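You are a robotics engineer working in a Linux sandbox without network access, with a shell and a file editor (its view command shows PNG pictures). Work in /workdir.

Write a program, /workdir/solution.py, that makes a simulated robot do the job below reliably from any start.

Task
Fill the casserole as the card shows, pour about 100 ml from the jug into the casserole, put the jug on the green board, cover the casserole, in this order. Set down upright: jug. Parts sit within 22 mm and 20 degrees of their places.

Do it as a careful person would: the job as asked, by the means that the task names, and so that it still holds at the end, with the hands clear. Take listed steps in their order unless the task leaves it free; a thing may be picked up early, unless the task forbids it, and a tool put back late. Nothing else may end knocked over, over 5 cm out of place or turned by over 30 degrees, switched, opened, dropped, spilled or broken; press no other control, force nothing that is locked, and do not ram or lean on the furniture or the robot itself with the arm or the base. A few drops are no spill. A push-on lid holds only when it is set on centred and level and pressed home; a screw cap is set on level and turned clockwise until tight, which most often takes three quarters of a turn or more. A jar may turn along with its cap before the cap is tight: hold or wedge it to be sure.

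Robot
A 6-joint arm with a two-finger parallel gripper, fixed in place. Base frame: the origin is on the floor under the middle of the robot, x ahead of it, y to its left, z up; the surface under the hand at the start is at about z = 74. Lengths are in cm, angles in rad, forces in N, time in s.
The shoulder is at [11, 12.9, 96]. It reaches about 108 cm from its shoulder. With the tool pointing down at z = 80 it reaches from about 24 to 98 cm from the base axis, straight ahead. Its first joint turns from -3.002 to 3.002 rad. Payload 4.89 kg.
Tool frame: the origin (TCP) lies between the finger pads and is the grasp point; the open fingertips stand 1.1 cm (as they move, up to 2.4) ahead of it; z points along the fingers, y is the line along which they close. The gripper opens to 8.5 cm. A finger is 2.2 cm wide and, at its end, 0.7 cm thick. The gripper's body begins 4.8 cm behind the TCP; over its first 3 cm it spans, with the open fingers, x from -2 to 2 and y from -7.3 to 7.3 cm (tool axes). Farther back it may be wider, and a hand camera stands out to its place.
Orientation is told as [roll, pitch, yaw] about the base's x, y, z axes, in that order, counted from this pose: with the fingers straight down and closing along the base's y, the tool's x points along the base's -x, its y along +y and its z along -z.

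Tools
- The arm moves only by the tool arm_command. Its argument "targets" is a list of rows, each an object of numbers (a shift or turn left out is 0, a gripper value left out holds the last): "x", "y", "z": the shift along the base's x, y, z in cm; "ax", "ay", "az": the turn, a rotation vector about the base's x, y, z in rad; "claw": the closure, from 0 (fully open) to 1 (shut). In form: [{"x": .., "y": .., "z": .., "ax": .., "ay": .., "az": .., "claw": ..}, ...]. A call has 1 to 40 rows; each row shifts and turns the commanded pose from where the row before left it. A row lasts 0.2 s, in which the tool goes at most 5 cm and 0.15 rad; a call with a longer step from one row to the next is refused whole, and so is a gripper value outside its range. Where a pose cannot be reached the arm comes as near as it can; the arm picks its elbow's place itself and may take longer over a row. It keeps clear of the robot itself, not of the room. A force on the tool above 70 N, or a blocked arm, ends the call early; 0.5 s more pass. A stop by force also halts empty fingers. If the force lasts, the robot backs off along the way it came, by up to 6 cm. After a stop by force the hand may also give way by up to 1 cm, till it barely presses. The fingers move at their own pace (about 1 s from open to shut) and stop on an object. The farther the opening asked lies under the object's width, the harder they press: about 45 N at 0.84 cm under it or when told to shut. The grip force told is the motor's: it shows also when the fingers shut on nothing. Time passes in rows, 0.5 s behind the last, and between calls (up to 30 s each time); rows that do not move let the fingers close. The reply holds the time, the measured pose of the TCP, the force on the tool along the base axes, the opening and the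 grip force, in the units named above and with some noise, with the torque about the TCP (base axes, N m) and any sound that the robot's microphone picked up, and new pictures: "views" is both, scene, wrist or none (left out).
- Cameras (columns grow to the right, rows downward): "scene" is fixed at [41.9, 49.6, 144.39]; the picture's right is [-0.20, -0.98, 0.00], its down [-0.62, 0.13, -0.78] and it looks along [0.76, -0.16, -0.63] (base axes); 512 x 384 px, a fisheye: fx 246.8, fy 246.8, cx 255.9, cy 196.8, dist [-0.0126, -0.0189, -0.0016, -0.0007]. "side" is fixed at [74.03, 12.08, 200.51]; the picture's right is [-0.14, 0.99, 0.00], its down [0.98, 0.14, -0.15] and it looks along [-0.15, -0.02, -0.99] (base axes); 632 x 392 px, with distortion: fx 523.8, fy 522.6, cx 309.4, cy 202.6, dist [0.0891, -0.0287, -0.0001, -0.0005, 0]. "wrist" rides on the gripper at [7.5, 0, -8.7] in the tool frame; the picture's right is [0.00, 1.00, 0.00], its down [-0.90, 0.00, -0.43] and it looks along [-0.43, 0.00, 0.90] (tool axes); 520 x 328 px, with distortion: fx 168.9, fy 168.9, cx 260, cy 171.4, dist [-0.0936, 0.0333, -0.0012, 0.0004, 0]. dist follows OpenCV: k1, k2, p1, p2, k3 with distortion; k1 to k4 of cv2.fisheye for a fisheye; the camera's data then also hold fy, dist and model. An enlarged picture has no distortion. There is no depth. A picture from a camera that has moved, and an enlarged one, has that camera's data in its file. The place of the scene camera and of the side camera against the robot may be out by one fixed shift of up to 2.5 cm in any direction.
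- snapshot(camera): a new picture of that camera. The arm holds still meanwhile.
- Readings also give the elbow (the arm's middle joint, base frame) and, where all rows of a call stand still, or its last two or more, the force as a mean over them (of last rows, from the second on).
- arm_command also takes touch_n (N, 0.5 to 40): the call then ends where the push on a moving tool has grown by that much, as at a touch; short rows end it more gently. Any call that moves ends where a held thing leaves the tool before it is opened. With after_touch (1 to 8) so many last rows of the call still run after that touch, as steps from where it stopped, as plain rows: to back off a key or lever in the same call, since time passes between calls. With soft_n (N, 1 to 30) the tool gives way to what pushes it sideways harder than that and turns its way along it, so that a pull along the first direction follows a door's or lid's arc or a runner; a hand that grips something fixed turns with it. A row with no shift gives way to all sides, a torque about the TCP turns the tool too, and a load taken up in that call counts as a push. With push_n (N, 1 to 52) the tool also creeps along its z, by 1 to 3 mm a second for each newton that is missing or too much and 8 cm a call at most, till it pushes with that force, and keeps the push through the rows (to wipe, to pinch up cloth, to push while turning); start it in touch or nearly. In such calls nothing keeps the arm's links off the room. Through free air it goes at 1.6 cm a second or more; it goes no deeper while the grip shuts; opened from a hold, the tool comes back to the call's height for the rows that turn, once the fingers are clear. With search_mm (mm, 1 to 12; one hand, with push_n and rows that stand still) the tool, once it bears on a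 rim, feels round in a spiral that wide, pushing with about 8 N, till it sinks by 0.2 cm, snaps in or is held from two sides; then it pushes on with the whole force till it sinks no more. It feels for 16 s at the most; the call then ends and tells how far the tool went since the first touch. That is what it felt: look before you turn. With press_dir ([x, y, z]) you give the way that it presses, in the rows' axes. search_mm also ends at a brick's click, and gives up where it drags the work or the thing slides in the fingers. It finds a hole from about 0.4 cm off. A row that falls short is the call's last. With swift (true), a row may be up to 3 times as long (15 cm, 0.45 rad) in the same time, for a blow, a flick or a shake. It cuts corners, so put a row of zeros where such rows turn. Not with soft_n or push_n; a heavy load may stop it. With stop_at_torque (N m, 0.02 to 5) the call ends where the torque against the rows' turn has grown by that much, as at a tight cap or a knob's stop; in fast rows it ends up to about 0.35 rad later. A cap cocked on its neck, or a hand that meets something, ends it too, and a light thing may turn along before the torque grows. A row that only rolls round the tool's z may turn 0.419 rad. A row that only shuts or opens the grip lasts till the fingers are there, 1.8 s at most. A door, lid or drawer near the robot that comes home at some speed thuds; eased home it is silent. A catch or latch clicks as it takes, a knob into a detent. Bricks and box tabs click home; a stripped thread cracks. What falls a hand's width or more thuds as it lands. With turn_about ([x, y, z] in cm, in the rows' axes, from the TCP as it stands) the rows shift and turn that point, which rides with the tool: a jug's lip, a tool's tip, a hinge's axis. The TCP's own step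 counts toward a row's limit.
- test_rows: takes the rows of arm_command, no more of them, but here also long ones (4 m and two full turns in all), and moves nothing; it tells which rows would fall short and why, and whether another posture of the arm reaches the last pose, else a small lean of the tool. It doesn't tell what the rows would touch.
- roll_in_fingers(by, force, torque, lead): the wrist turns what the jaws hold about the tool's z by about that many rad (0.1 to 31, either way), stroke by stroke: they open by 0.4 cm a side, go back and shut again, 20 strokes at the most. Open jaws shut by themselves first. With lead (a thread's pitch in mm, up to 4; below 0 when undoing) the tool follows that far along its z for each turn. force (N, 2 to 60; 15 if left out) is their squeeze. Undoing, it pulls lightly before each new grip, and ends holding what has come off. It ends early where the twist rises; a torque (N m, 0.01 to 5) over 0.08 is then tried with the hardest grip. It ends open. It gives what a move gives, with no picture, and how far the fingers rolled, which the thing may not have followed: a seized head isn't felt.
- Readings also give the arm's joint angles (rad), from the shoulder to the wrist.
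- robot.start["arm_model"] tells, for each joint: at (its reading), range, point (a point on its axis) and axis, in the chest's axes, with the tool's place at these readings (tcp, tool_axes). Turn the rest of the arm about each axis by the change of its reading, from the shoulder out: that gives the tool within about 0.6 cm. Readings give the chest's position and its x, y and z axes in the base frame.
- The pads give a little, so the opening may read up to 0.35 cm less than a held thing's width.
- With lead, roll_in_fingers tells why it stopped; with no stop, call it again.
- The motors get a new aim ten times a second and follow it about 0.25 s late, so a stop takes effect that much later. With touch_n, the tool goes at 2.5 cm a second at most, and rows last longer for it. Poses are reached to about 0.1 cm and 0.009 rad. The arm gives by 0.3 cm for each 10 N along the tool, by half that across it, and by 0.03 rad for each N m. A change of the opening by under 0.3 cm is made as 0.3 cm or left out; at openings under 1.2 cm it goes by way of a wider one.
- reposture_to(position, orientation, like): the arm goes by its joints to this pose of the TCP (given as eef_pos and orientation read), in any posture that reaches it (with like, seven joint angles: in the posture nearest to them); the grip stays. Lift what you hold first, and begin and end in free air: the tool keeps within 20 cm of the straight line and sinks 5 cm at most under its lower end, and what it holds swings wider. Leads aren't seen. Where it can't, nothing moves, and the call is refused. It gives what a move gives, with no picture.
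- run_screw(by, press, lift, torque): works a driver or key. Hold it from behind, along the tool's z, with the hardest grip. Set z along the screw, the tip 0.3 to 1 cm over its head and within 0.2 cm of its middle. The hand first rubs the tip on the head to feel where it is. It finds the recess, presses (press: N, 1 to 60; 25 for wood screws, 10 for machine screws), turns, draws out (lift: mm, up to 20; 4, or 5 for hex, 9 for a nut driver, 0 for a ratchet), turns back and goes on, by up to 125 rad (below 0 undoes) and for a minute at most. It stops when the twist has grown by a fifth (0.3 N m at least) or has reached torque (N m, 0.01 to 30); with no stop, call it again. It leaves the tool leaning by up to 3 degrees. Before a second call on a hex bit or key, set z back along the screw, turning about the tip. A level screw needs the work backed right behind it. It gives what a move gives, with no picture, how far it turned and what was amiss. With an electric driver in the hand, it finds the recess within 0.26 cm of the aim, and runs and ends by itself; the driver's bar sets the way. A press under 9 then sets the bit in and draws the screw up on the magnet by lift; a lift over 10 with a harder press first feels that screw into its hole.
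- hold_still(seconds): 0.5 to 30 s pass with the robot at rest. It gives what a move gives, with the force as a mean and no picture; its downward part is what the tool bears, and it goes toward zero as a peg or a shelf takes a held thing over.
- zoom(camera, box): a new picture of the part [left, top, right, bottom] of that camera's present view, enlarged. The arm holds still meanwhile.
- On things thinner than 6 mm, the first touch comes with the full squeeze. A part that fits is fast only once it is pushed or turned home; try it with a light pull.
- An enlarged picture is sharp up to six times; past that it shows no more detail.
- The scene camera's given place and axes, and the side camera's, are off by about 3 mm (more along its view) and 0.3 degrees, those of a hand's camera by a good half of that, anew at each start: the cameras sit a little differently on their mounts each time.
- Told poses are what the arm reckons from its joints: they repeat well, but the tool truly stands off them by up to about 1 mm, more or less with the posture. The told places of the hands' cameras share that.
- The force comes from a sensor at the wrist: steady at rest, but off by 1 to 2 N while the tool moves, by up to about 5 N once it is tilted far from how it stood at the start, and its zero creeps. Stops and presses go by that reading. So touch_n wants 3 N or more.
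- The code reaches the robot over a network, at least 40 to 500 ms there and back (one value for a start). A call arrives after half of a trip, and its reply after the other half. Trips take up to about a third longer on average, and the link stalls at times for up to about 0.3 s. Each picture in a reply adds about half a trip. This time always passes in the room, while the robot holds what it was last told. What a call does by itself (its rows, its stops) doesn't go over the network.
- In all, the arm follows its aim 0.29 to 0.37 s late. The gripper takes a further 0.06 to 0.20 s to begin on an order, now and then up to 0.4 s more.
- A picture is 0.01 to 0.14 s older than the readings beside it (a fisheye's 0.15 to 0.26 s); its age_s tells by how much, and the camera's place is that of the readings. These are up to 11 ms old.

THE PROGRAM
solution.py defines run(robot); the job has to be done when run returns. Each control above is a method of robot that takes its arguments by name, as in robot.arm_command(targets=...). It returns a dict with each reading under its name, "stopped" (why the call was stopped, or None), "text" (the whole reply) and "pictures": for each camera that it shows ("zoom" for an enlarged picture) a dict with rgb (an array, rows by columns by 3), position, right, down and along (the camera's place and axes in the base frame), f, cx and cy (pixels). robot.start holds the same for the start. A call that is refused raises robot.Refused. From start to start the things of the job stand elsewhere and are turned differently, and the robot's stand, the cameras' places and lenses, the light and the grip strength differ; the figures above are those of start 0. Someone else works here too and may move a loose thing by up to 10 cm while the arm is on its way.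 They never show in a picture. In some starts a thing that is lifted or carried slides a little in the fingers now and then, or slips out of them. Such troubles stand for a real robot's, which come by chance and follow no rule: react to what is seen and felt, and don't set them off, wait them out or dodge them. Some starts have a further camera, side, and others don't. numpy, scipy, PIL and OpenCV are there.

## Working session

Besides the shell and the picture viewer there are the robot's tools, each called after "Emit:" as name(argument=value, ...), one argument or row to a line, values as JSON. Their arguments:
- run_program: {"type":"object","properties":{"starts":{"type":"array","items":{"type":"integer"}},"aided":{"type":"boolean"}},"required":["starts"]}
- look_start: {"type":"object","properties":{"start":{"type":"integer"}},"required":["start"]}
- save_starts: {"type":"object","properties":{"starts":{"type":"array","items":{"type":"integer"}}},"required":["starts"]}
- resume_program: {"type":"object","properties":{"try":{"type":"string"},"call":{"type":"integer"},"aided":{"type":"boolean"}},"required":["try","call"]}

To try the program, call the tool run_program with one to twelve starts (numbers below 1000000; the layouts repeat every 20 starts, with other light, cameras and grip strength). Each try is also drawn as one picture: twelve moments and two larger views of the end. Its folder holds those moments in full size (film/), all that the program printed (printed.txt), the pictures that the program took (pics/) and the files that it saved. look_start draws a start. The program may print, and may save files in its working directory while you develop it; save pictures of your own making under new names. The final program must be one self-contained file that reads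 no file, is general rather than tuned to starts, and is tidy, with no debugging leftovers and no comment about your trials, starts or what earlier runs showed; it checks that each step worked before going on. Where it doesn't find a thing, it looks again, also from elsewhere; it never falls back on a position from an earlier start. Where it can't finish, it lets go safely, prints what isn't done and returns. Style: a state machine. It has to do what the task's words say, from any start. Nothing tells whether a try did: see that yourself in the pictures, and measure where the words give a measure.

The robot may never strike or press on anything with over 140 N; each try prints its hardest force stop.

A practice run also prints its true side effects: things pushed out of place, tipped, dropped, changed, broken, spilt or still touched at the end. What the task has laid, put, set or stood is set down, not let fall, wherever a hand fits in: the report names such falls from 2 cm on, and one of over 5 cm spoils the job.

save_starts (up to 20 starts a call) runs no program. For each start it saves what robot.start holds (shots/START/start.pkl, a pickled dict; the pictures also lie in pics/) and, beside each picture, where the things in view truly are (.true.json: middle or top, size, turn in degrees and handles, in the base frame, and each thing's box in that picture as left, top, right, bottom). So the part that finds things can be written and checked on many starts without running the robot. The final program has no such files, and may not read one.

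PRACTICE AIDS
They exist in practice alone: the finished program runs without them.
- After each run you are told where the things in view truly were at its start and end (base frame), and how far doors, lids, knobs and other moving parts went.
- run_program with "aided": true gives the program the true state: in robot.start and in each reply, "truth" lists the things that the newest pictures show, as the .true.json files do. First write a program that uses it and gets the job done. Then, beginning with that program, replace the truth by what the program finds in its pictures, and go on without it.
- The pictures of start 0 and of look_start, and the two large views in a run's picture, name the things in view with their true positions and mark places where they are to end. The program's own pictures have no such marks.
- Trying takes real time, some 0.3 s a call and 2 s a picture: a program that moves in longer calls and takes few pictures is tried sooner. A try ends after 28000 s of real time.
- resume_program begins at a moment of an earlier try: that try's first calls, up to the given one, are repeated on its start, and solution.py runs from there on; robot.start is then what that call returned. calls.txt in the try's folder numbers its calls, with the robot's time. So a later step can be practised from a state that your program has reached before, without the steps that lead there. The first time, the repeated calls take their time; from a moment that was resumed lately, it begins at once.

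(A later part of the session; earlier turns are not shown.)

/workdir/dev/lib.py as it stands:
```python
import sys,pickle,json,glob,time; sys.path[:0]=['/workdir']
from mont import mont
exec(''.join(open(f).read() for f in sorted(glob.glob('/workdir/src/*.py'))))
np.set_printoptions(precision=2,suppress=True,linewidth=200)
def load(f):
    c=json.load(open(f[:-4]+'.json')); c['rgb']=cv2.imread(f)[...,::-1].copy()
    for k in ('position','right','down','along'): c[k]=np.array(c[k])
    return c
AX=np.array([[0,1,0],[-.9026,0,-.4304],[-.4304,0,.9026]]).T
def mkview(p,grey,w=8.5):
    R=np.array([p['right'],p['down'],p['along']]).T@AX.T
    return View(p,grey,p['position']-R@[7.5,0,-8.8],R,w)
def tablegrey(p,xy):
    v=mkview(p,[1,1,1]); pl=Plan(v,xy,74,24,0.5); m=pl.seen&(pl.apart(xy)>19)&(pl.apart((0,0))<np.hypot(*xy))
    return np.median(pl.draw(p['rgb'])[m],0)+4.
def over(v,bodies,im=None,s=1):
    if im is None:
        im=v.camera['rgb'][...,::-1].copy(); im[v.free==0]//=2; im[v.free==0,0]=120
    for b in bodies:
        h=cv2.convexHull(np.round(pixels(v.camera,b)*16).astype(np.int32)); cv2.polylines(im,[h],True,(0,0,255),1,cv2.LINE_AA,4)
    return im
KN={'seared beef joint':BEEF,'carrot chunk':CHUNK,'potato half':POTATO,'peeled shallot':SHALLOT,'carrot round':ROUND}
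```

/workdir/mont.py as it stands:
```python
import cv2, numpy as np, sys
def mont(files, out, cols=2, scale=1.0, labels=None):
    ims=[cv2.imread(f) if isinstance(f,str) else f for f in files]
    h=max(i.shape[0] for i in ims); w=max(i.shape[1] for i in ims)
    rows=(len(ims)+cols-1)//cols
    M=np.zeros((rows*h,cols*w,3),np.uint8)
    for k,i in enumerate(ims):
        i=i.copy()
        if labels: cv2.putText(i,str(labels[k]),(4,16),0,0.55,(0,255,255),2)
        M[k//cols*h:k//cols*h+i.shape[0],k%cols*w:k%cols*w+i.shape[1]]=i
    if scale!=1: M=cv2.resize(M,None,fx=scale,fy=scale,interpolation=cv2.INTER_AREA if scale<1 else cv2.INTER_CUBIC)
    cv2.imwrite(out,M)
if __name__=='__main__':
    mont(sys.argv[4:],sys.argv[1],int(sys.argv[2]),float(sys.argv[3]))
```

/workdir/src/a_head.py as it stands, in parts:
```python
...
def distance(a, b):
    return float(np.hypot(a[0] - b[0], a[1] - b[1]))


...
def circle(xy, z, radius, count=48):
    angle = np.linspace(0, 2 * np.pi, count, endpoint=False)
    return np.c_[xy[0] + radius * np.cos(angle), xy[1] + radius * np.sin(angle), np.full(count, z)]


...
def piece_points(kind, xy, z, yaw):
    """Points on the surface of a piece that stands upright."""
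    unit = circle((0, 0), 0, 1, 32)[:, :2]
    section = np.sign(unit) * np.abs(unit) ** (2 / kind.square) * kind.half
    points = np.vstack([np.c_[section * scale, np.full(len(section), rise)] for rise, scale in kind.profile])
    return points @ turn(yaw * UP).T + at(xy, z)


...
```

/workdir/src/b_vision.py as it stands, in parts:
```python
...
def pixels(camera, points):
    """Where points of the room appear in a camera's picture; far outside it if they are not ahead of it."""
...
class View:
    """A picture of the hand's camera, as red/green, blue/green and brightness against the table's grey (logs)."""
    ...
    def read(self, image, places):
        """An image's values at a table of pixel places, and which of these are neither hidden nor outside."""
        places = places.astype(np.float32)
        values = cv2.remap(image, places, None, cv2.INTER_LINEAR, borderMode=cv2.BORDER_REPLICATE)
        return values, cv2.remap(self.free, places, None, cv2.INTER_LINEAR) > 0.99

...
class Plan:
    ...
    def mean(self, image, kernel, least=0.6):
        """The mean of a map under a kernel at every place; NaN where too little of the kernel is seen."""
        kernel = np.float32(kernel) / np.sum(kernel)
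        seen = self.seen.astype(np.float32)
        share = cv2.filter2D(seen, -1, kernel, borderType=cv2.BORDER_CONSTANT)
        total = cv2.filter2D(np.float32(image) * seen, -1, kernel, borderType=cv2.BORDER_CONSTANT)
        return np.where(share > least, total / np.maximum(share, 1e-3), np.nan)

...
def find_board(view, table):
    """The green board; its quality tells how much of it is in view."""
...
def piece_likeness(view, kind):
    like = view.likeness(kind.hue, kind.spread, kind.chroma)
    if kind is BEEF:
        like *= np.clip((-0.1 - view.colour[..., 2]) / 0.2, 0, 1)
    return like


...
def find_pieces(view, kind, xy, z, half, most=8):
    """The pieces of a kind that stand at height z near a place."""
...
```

View /workdir/v/a.png

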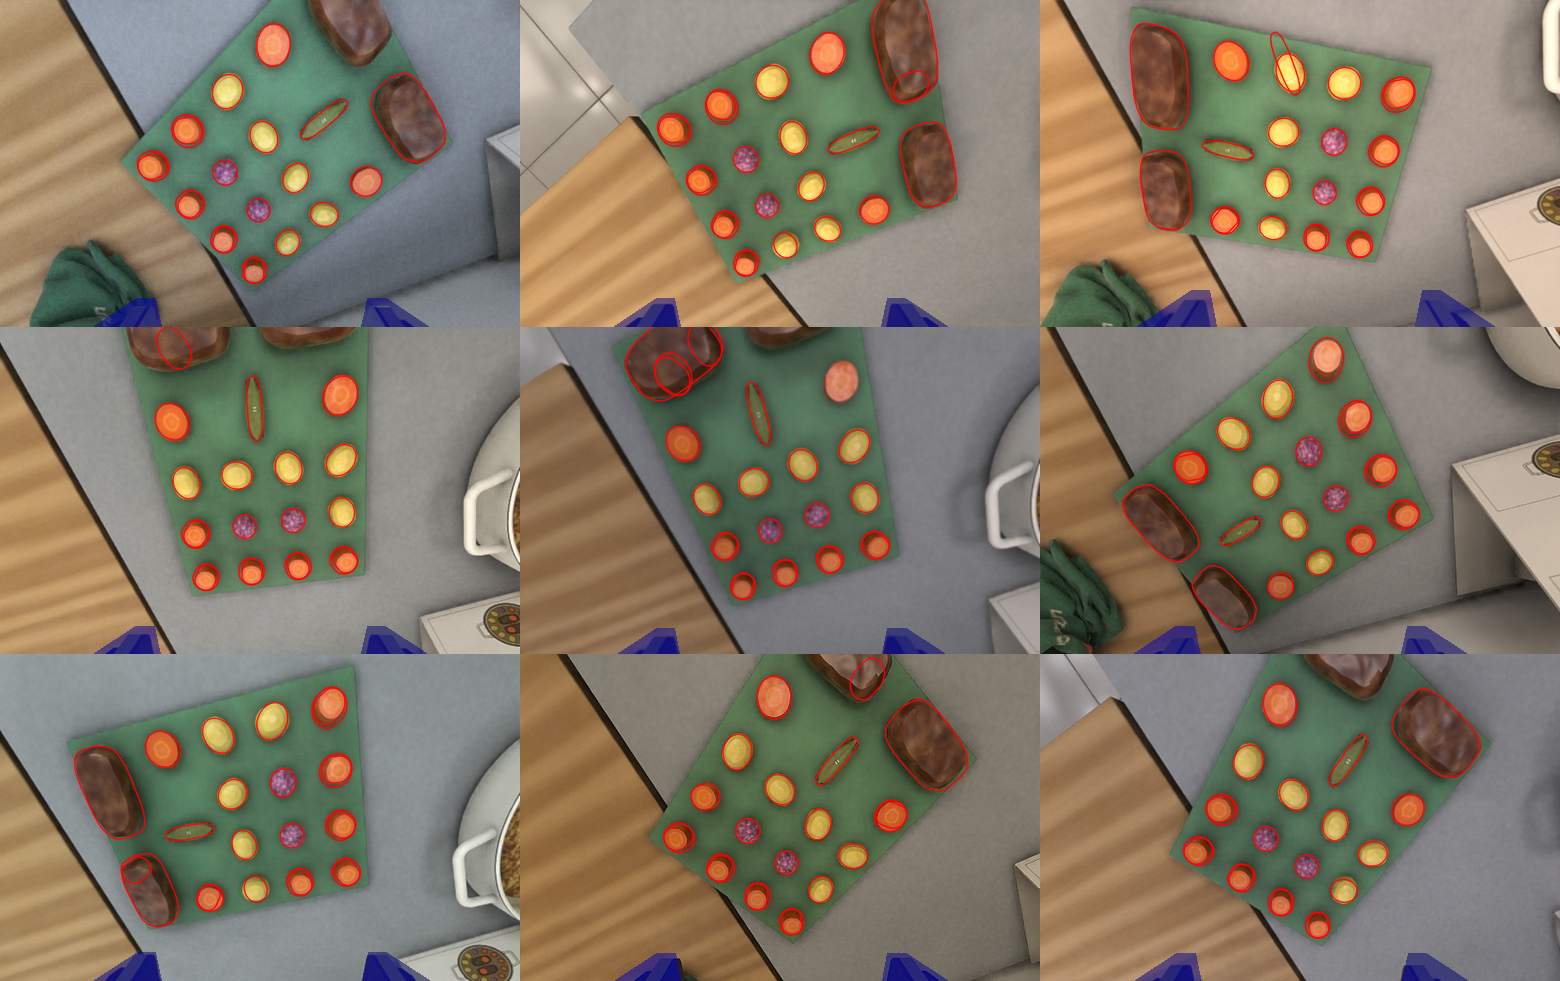

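```bash
cd /workdir && cat > dev/t8.py <<'E'
exec(open('dev/lib.py').read())
d=pickle.load(open('runs/005_start0/data.pkl','rb'))
c=np.array([69.1,12.6]); g=tablegrey(d[0][1],c); print(g)
K={'beef':BEEF,'chunk':CHUNK,'potato':POTATO,'shallot':SHALLOT,'round':ROUND,'herb':HERB}
ims=[];lab=[]
for i in (1,7,22,25,37,43,2,8,23,38,44,50,3,9,24,39,45,51,52):
    tag,p,T,xyz,R,w=d[i]; v=View(p,g,xyz,R,w); B=[]
    for t in T or []:
        k=KN.get(t['name'])
        if k: B.append(piece_points(k,t['centre'],t['centre'][2]-t['size'][2]/2,np.radians(t['yaw'])))
    im=over(v,B); ims.append(im); lab.append(tag)
mont(ims[:18],'v/a.png',3,0.9,labels=lab)
print({t['name']:(t['size'],t['centre'][2]) for t in d[1][2]+d[22][2]})
print(d[22][2][0])
E
python dev/t8.py
```

```text
[146. 155. 169.]
{'casserole': ([34.4, 26.0, 8.5], 78.3), 'seared beef joint': ([10.0, 5.0, 3.8], 76.4), 'carrot chunk': ([3.0, 2.9, 2.8], 75.9), 'potato half': ([3.8, 3.2, 2.5], 76.0), 'peeled shallot': ([3.1, 3.1, 3.3], 76.4), 'carrot round': ([3.7, 3.6, 1.2], 75.4)}
{'name': 'casserole', 'centre': [69.1, 12.6, 78.3], 'size': [34.4, 26.0, 8.5], 'yaw': -93.0, 'tilt': 0, 'foot_top_z': [74.0, 82.5]}
```

View /workdir/v/a.png

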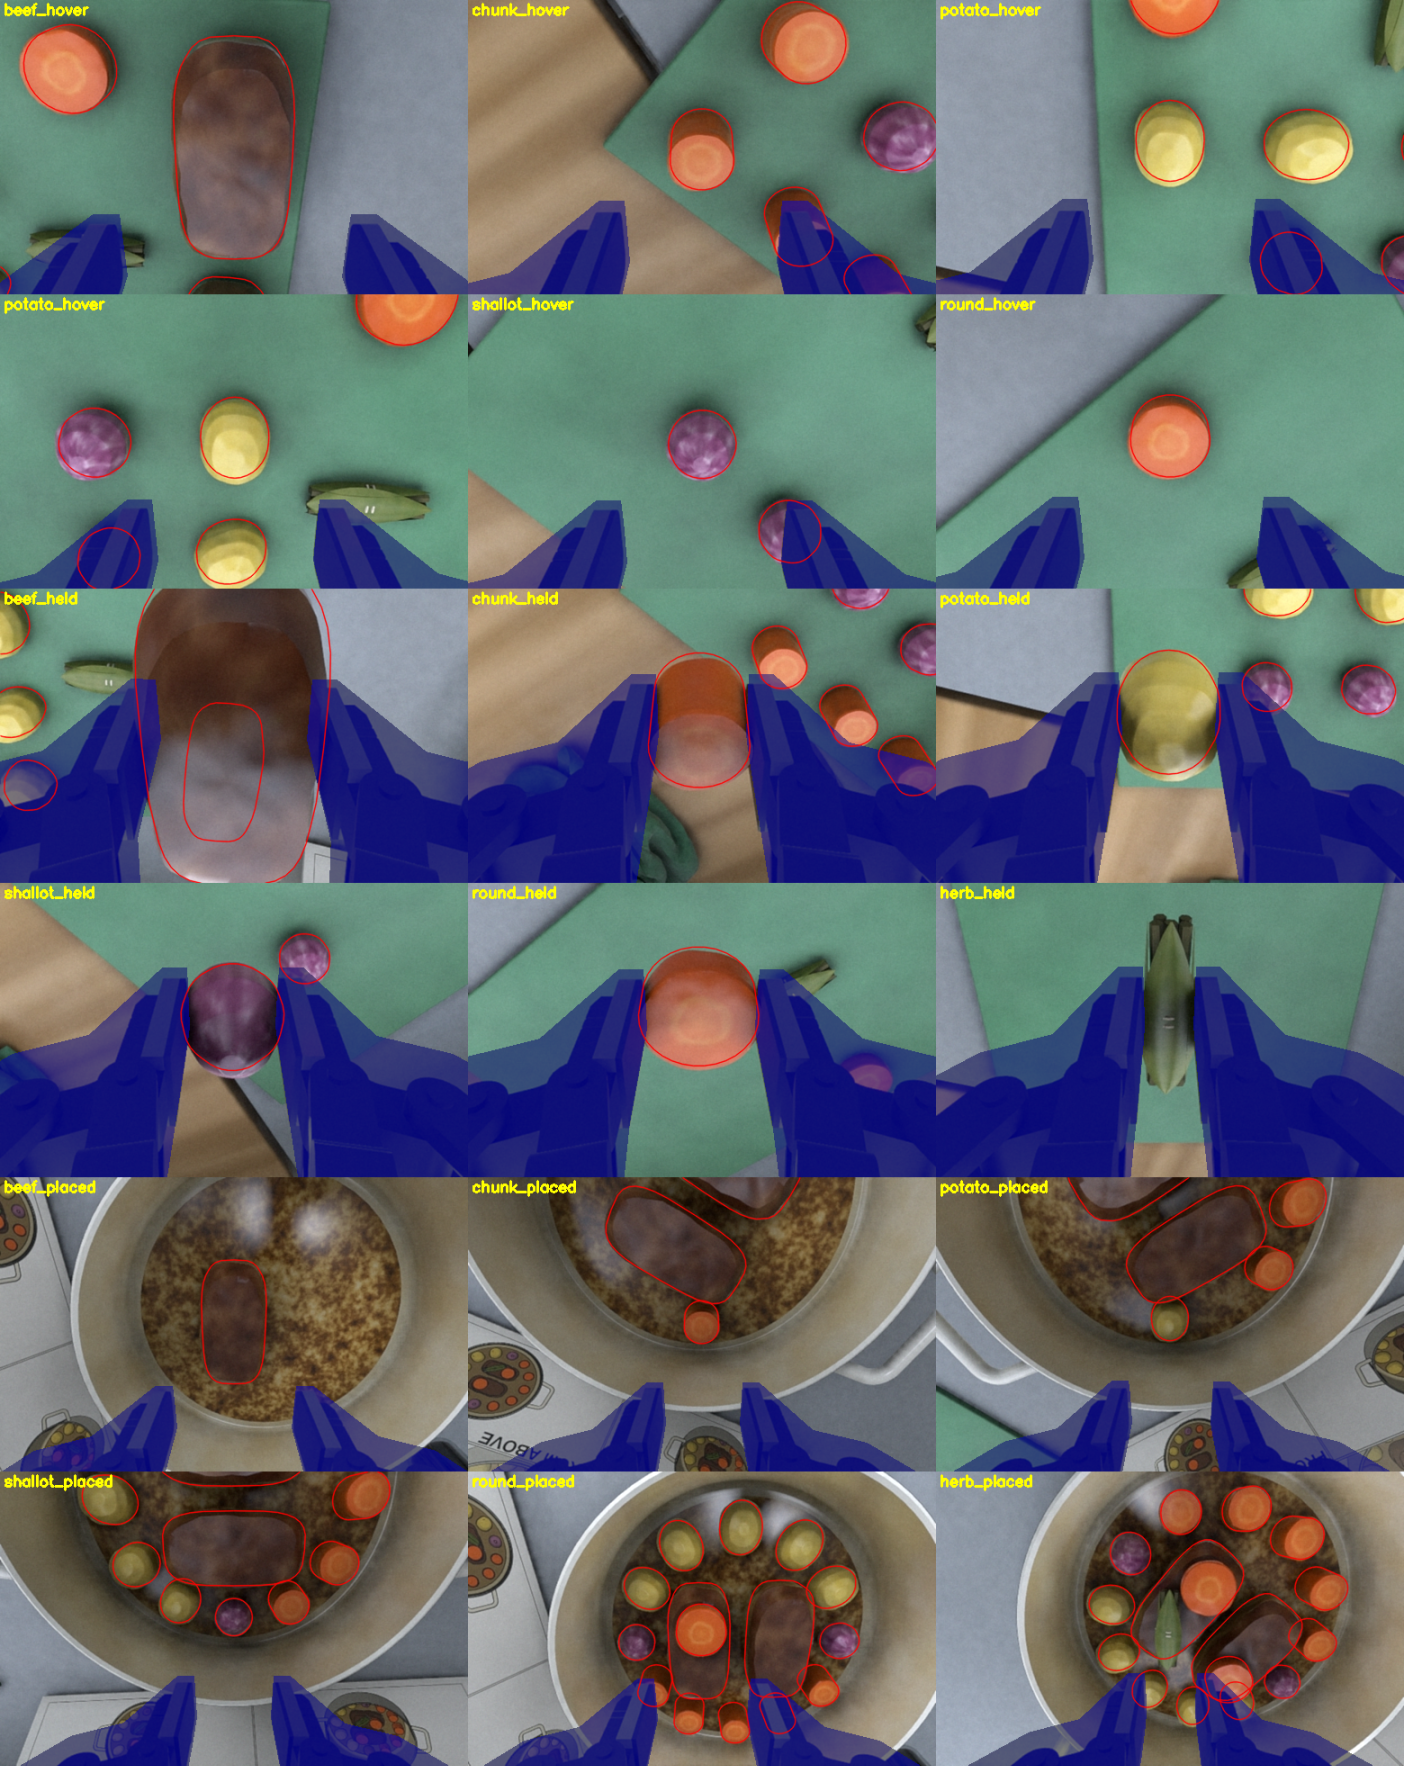

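```bash
cd /workdir && cat > dev/t8.py <<'E'
exec(open('dev/lib.py').read())
d=pickle.load(open('runs/005_start0/data.pkl','rb'))
c=np.array([69.1,12.6]); g=tablegrey(d[0][1],c); print(g)
ims=[];lab=[]
for i in (1,6,39,51):
    tag,p,T,xyz,R,w=d[i]; v=View(p,g,xyz,R,w)
    ims.append(p['rgb'][...,::-1])
    L=[piece_likeness(v,k) for k in (BEEF,CHUNK,POTATO,SHALLOT,HERB)]
    ims.append((np.dstack([L[0],L[2],L[1]])*255).astype(np.uint8))
    t=cv2.GaussianBlur(v.colour[...,:2],(0,0),0.8); hue=np.degrees(np.arctan2(t[...,1],t[...,0]))
    h=cv2.applyColorMap(np.clip((hue+110)/120*255,0,255).astype(np.uint8),cv2.COLORMAP_TURBO); ims.append(h)
    ims.append(cv2.applyColorMap(np.clip(np.hypot(t[...,0],t[...,1])/1.5*255,0,255).astype(np.uint8),cv2.COLORMAP_TURBO))
mont(ims,'v/a.png',4,0.75)
E
python dev/t8.py
```

```text
[146. 155. 169.]
```

View /workdir/v/a.png

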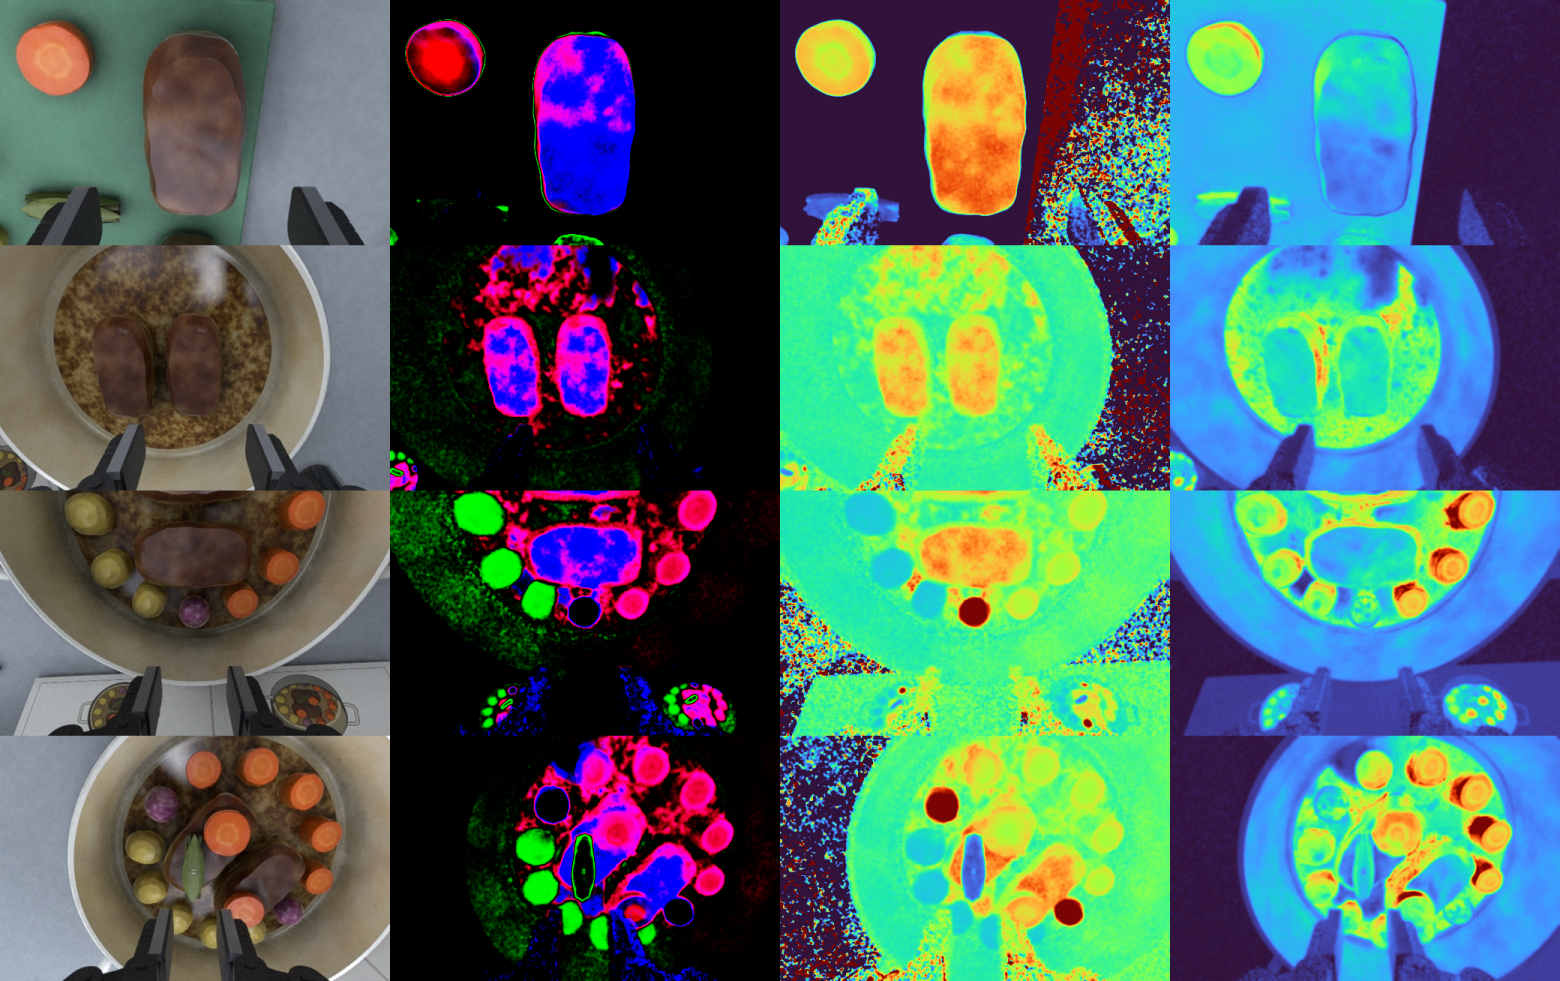

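```bash
cd /workdir && cat > dev/t8.py <<'E'
exec(open('dev/lib.py').read())
def stats(v,pts,shr=0.8):
    h=cv2.convexHull(pixels(v.camera,pts).astype(np.float32))[:,0]; h=h.mean(0)+(h-h.mean(0))*shr
    m=np.zeros(v.free.shape,np.uint8); cv2.fillConvexPoly(m,np.round(h).astype(np.int32),1); c=v.colour[(m>0)&(v.free>0)]
    ch=np.hypot(c[:,0],c[:,1]); return np.c_[np.degrees(np.arctan2(c[:,1],c[:,0])),ch,c[:,2],ch*np.exp(c[:,2])]
def show(n,S):
    S=np.vstack(S); print('%-22s'%n,*[' '.join('%6.2f'%x if j else '%5.0f'%x for x in np.percentile(S[:,j],[5,25,50,75,95]))+' |' for j in range(4)])
from collections import defaultdict
A=defaultdict(list)
for i in range(10):
    d=pickle.load(open(f'runs/004_start{i}/data.pkl','rb')); pot=[t for t in d['truth'] if t['name']=='casserole'][0]; c=np.array(pot['centre'][:2])
    g=tablegrey(d['pot'],c); v=mkview(d['board'],g)
    A['floor'].append(stats(mkview(d['pot'],g),circle(c,74.5,10.5),1))
    for t in d['truth']:
        k=KN.get(t['name'])
        if k: A[k.name].append(stats(v,piece_points(k,t['centre'],74.8,np.radians(t['yaw']))))
    for f in find_pieces(v,HERB,find_board(v,74).xy,74.8,20)[:1]: A['herb'].append(stats(v,piece_points(HERB,f.xy,74.8,f.yaw),.7))
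d=pickle.load(open('runs/005_start0/data.pkl','rb')); c=np.array([69.1,12.6]); g=tablegrey(d[0][1],c)
for tag,p,T,xyz,R,w in d[:43]:
    v=View(p,g,xyz,R,w)
    if tag=='beef_placed': A['pot floor'].append(stats(v,circle(c+[0,8],74.5,2.5),1));A['pot floor'].append(stats(v,circle(c+[0,-8],74.5,2.5),1))
    for t in T:
        k=KN.get(t['name'])
        if k and 'held' not in tag and (distance(t['centre'],c)<12)==('placed' in tag): A[tag.split('_')[-1]+' '+k.name].append(stats(v,piece_points(k,t['centre'],t['centre'][2]-t['size'][2]/2,np.radians(t['yaw']))))
for k in A: show(k,A[k])
E
python dev/t8.py
```

```text
floor                    -66   -63   -61   -56   -42 |   0.28   0.49   0.60   0.70   0.84 |  -0.89  -0.65  -0.49  -0.34  -0.13 |   0.20   0.30   0.36   0.41   0.46 |
beef joint               -48   -35   -29   -24   -18 |   0.25   0.35   0.42   0.49   0.67 |  -1.10  -0.73  -0.62  -0.50  -0.28 |   0.16   0.20   0.22   0.25   0.28 |
carrot chunk             -52   -49   -45   -41   -34 |   0.58   0.74   0.84   0.95   1.12 |  -0.98  -0.42  -0.16  -0.06   0.10 |   0.35   0.57   0.68   0.76   0.82 |
potato half              -84   -79   -78   -77   -76 |   0.54   0.61   0.66   0.72   0.78 |  -0.18   0.01   0.13   0.20   0.28 |   0.60   0.70   0.74   0.77   0.82 |
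shallot                   22    27    29    30    31 |   0.38   0.46   0.52   0.59   0.67 |  -0.52  -0.32  -0.20  -0.09   0.05 |   0.26   0.39   0.44   0.48   0.54 |
carrot round             -50   -42   -38   -32   -28 |   0.53   0.63   0.70   0.82   1.08 |  -0.40  -0.19  -0.03   0.07   0.17 |   0.57   0.64   0.68   0.73   0.80 |
herb                     -99   -98   -96   -95   -93 |   0.36   0.47   0.50   0.52   0.56 |  -0.48  -0.39  -0.33  -0.27  -0.18 |   0.29   0.33   0.35   0.37   0.39 |
pot beef joint           -48   -41   -32   -21   -14 |   0.21   0.26   0.42   0.48   0.55 |  -1.40  -1.25  -0.97  -0.29  -0.21 |   0.10   0.14   0.17   0.20   0.23 |Traceback (most recent call last):
  File "/workdir/dev/t8.py", line 25, in <module>
    for k in A: show(k,A[k])
                ~~~~^^^^^^^^
  File "/workdir/dev/t8.py", line 7, in show
    S=np.vstack(S); print('%-22s'%n,*[' '.join('%6.2f'%x if j else '%5.0f'%x for x in np.percentile(S[:,j],[5,25,50,75,95]))+' |' for j in range(4)])
                                                                                      ~~~~~~~~~~~~~^^^^^^^^^^^^^^^^^^^^^^^^
    return _quantile_unchecked(
        a, q, axis, out, overwrite_input, method, keepdims, weights)
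    return _ureduce(a,
                    func=_quantile_ureduce_func,
    ...<5 lines>...
                    overwrite_input=overwrite_input,
                    method=method)
    r = func(a, **kwargs)
    result = _quantile(arr,
                       quantiles=q,
    ...<2 lines>...
                       out=out,
                       weights=wgt)
    slices_having_nans = np.isnan(arr[-1, ...])
                                  ~~~^^^^^^^^^
IndexError: index -1 is out of bounds for axis 0 with size 0
```

```bash
cd /workdir && sed -i 's/^for k in A: show(k,A\[k\])/for k in list(A)[7:]:\n    if sum(map(len,A[k])): show(k,A[k])/' dev/t8.py && sed -i "s/A\[tag.split('_')\[-1\]+' '+k.name\]/A[('placed ' if 'placed' in tag else 'hover ')+k.name]/" dev/t8.py && python dev/t8.py
```

```text
hover beef joint         -39   -32   -25   -18   -12 |   0.18   0.23   0.34   0.46   0.59 |  -1.22  -0.86  -0.59  -0.41  -0.34 |   0.11   0.14   0.18   0.20   0.23 |
hover carrot chunk       -52   -47   -41   -36   -29 |   0.55   0.63   0.72   0.98   1.23 |  -1.14  -0.82  -0.13  -0.07   0.01 |   0.37   0.45   0.57   0.64   0.69 |
hover potato half        -82   -79   -78   -77   -75 |   0.47   0.59   0.69   0.76   0.83 |  -0.49  -0.22  -0.05   0.10   0.28 |   0.46   0.56   0.63   0.70   0.76 |
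hover shallot             23    27    29    30    31 |   0.34   0.45   0.54   0.61   0.69 |  -0.81  -0.55  -0.36  -0.22  -0.02 |   0.24   0.31   0.36   0.42   0.48 |
hover carrot round       -51   -45   -42   -35   -31 |   0.65   0.71   0.81   0.96   1.04 |  -0.30  -0.22  -0.12  -0.06   0.02 |   0.63   0.66   0.70   0.79   0.81 |
pot floor                -66   -62   -55   -44   -32 |   0.13   0.28   0.52   0.68   0.79 |  -1.18  -0.90  -0.70  -0.50  -0.11 |   0.10   0.15   0.23   0.30   0.38 |
placed beef joint        -47   -34   -29   -25   -18 |   0.23   0.35   0.44   0.50   0.78 |  -1.58  -1.07  -0.92  -0.75  -0.46 |   0.13   0.15   0.16   0.18   0.21 |
placed carrot chunk      -58   -50   -47   -43   -33 |   0.63   0.93   1.01   1.18   1.71 |  -1.82  -1.22  -0.66  -0.51  -0.38 |   0.21   0.34   0.51   0.57   0.63 |
placed potato half       -78   -77   -76   -75   -73 |   0.49   0.64   0.70   0.78   0.91 |  -1.23  -0.83  -0.55  -0.37  -0.18 |   0.21   0.32   0.40   0.46   0.52 |
placed shallot           -31    16    22    26    28 |   0.36   0.44   0.52   0.58   0.69 |  -1.38  -0.98  -0.82  -0.65  -0.44 |   0.13   0.18   0.22   0.26   0.36 |
```

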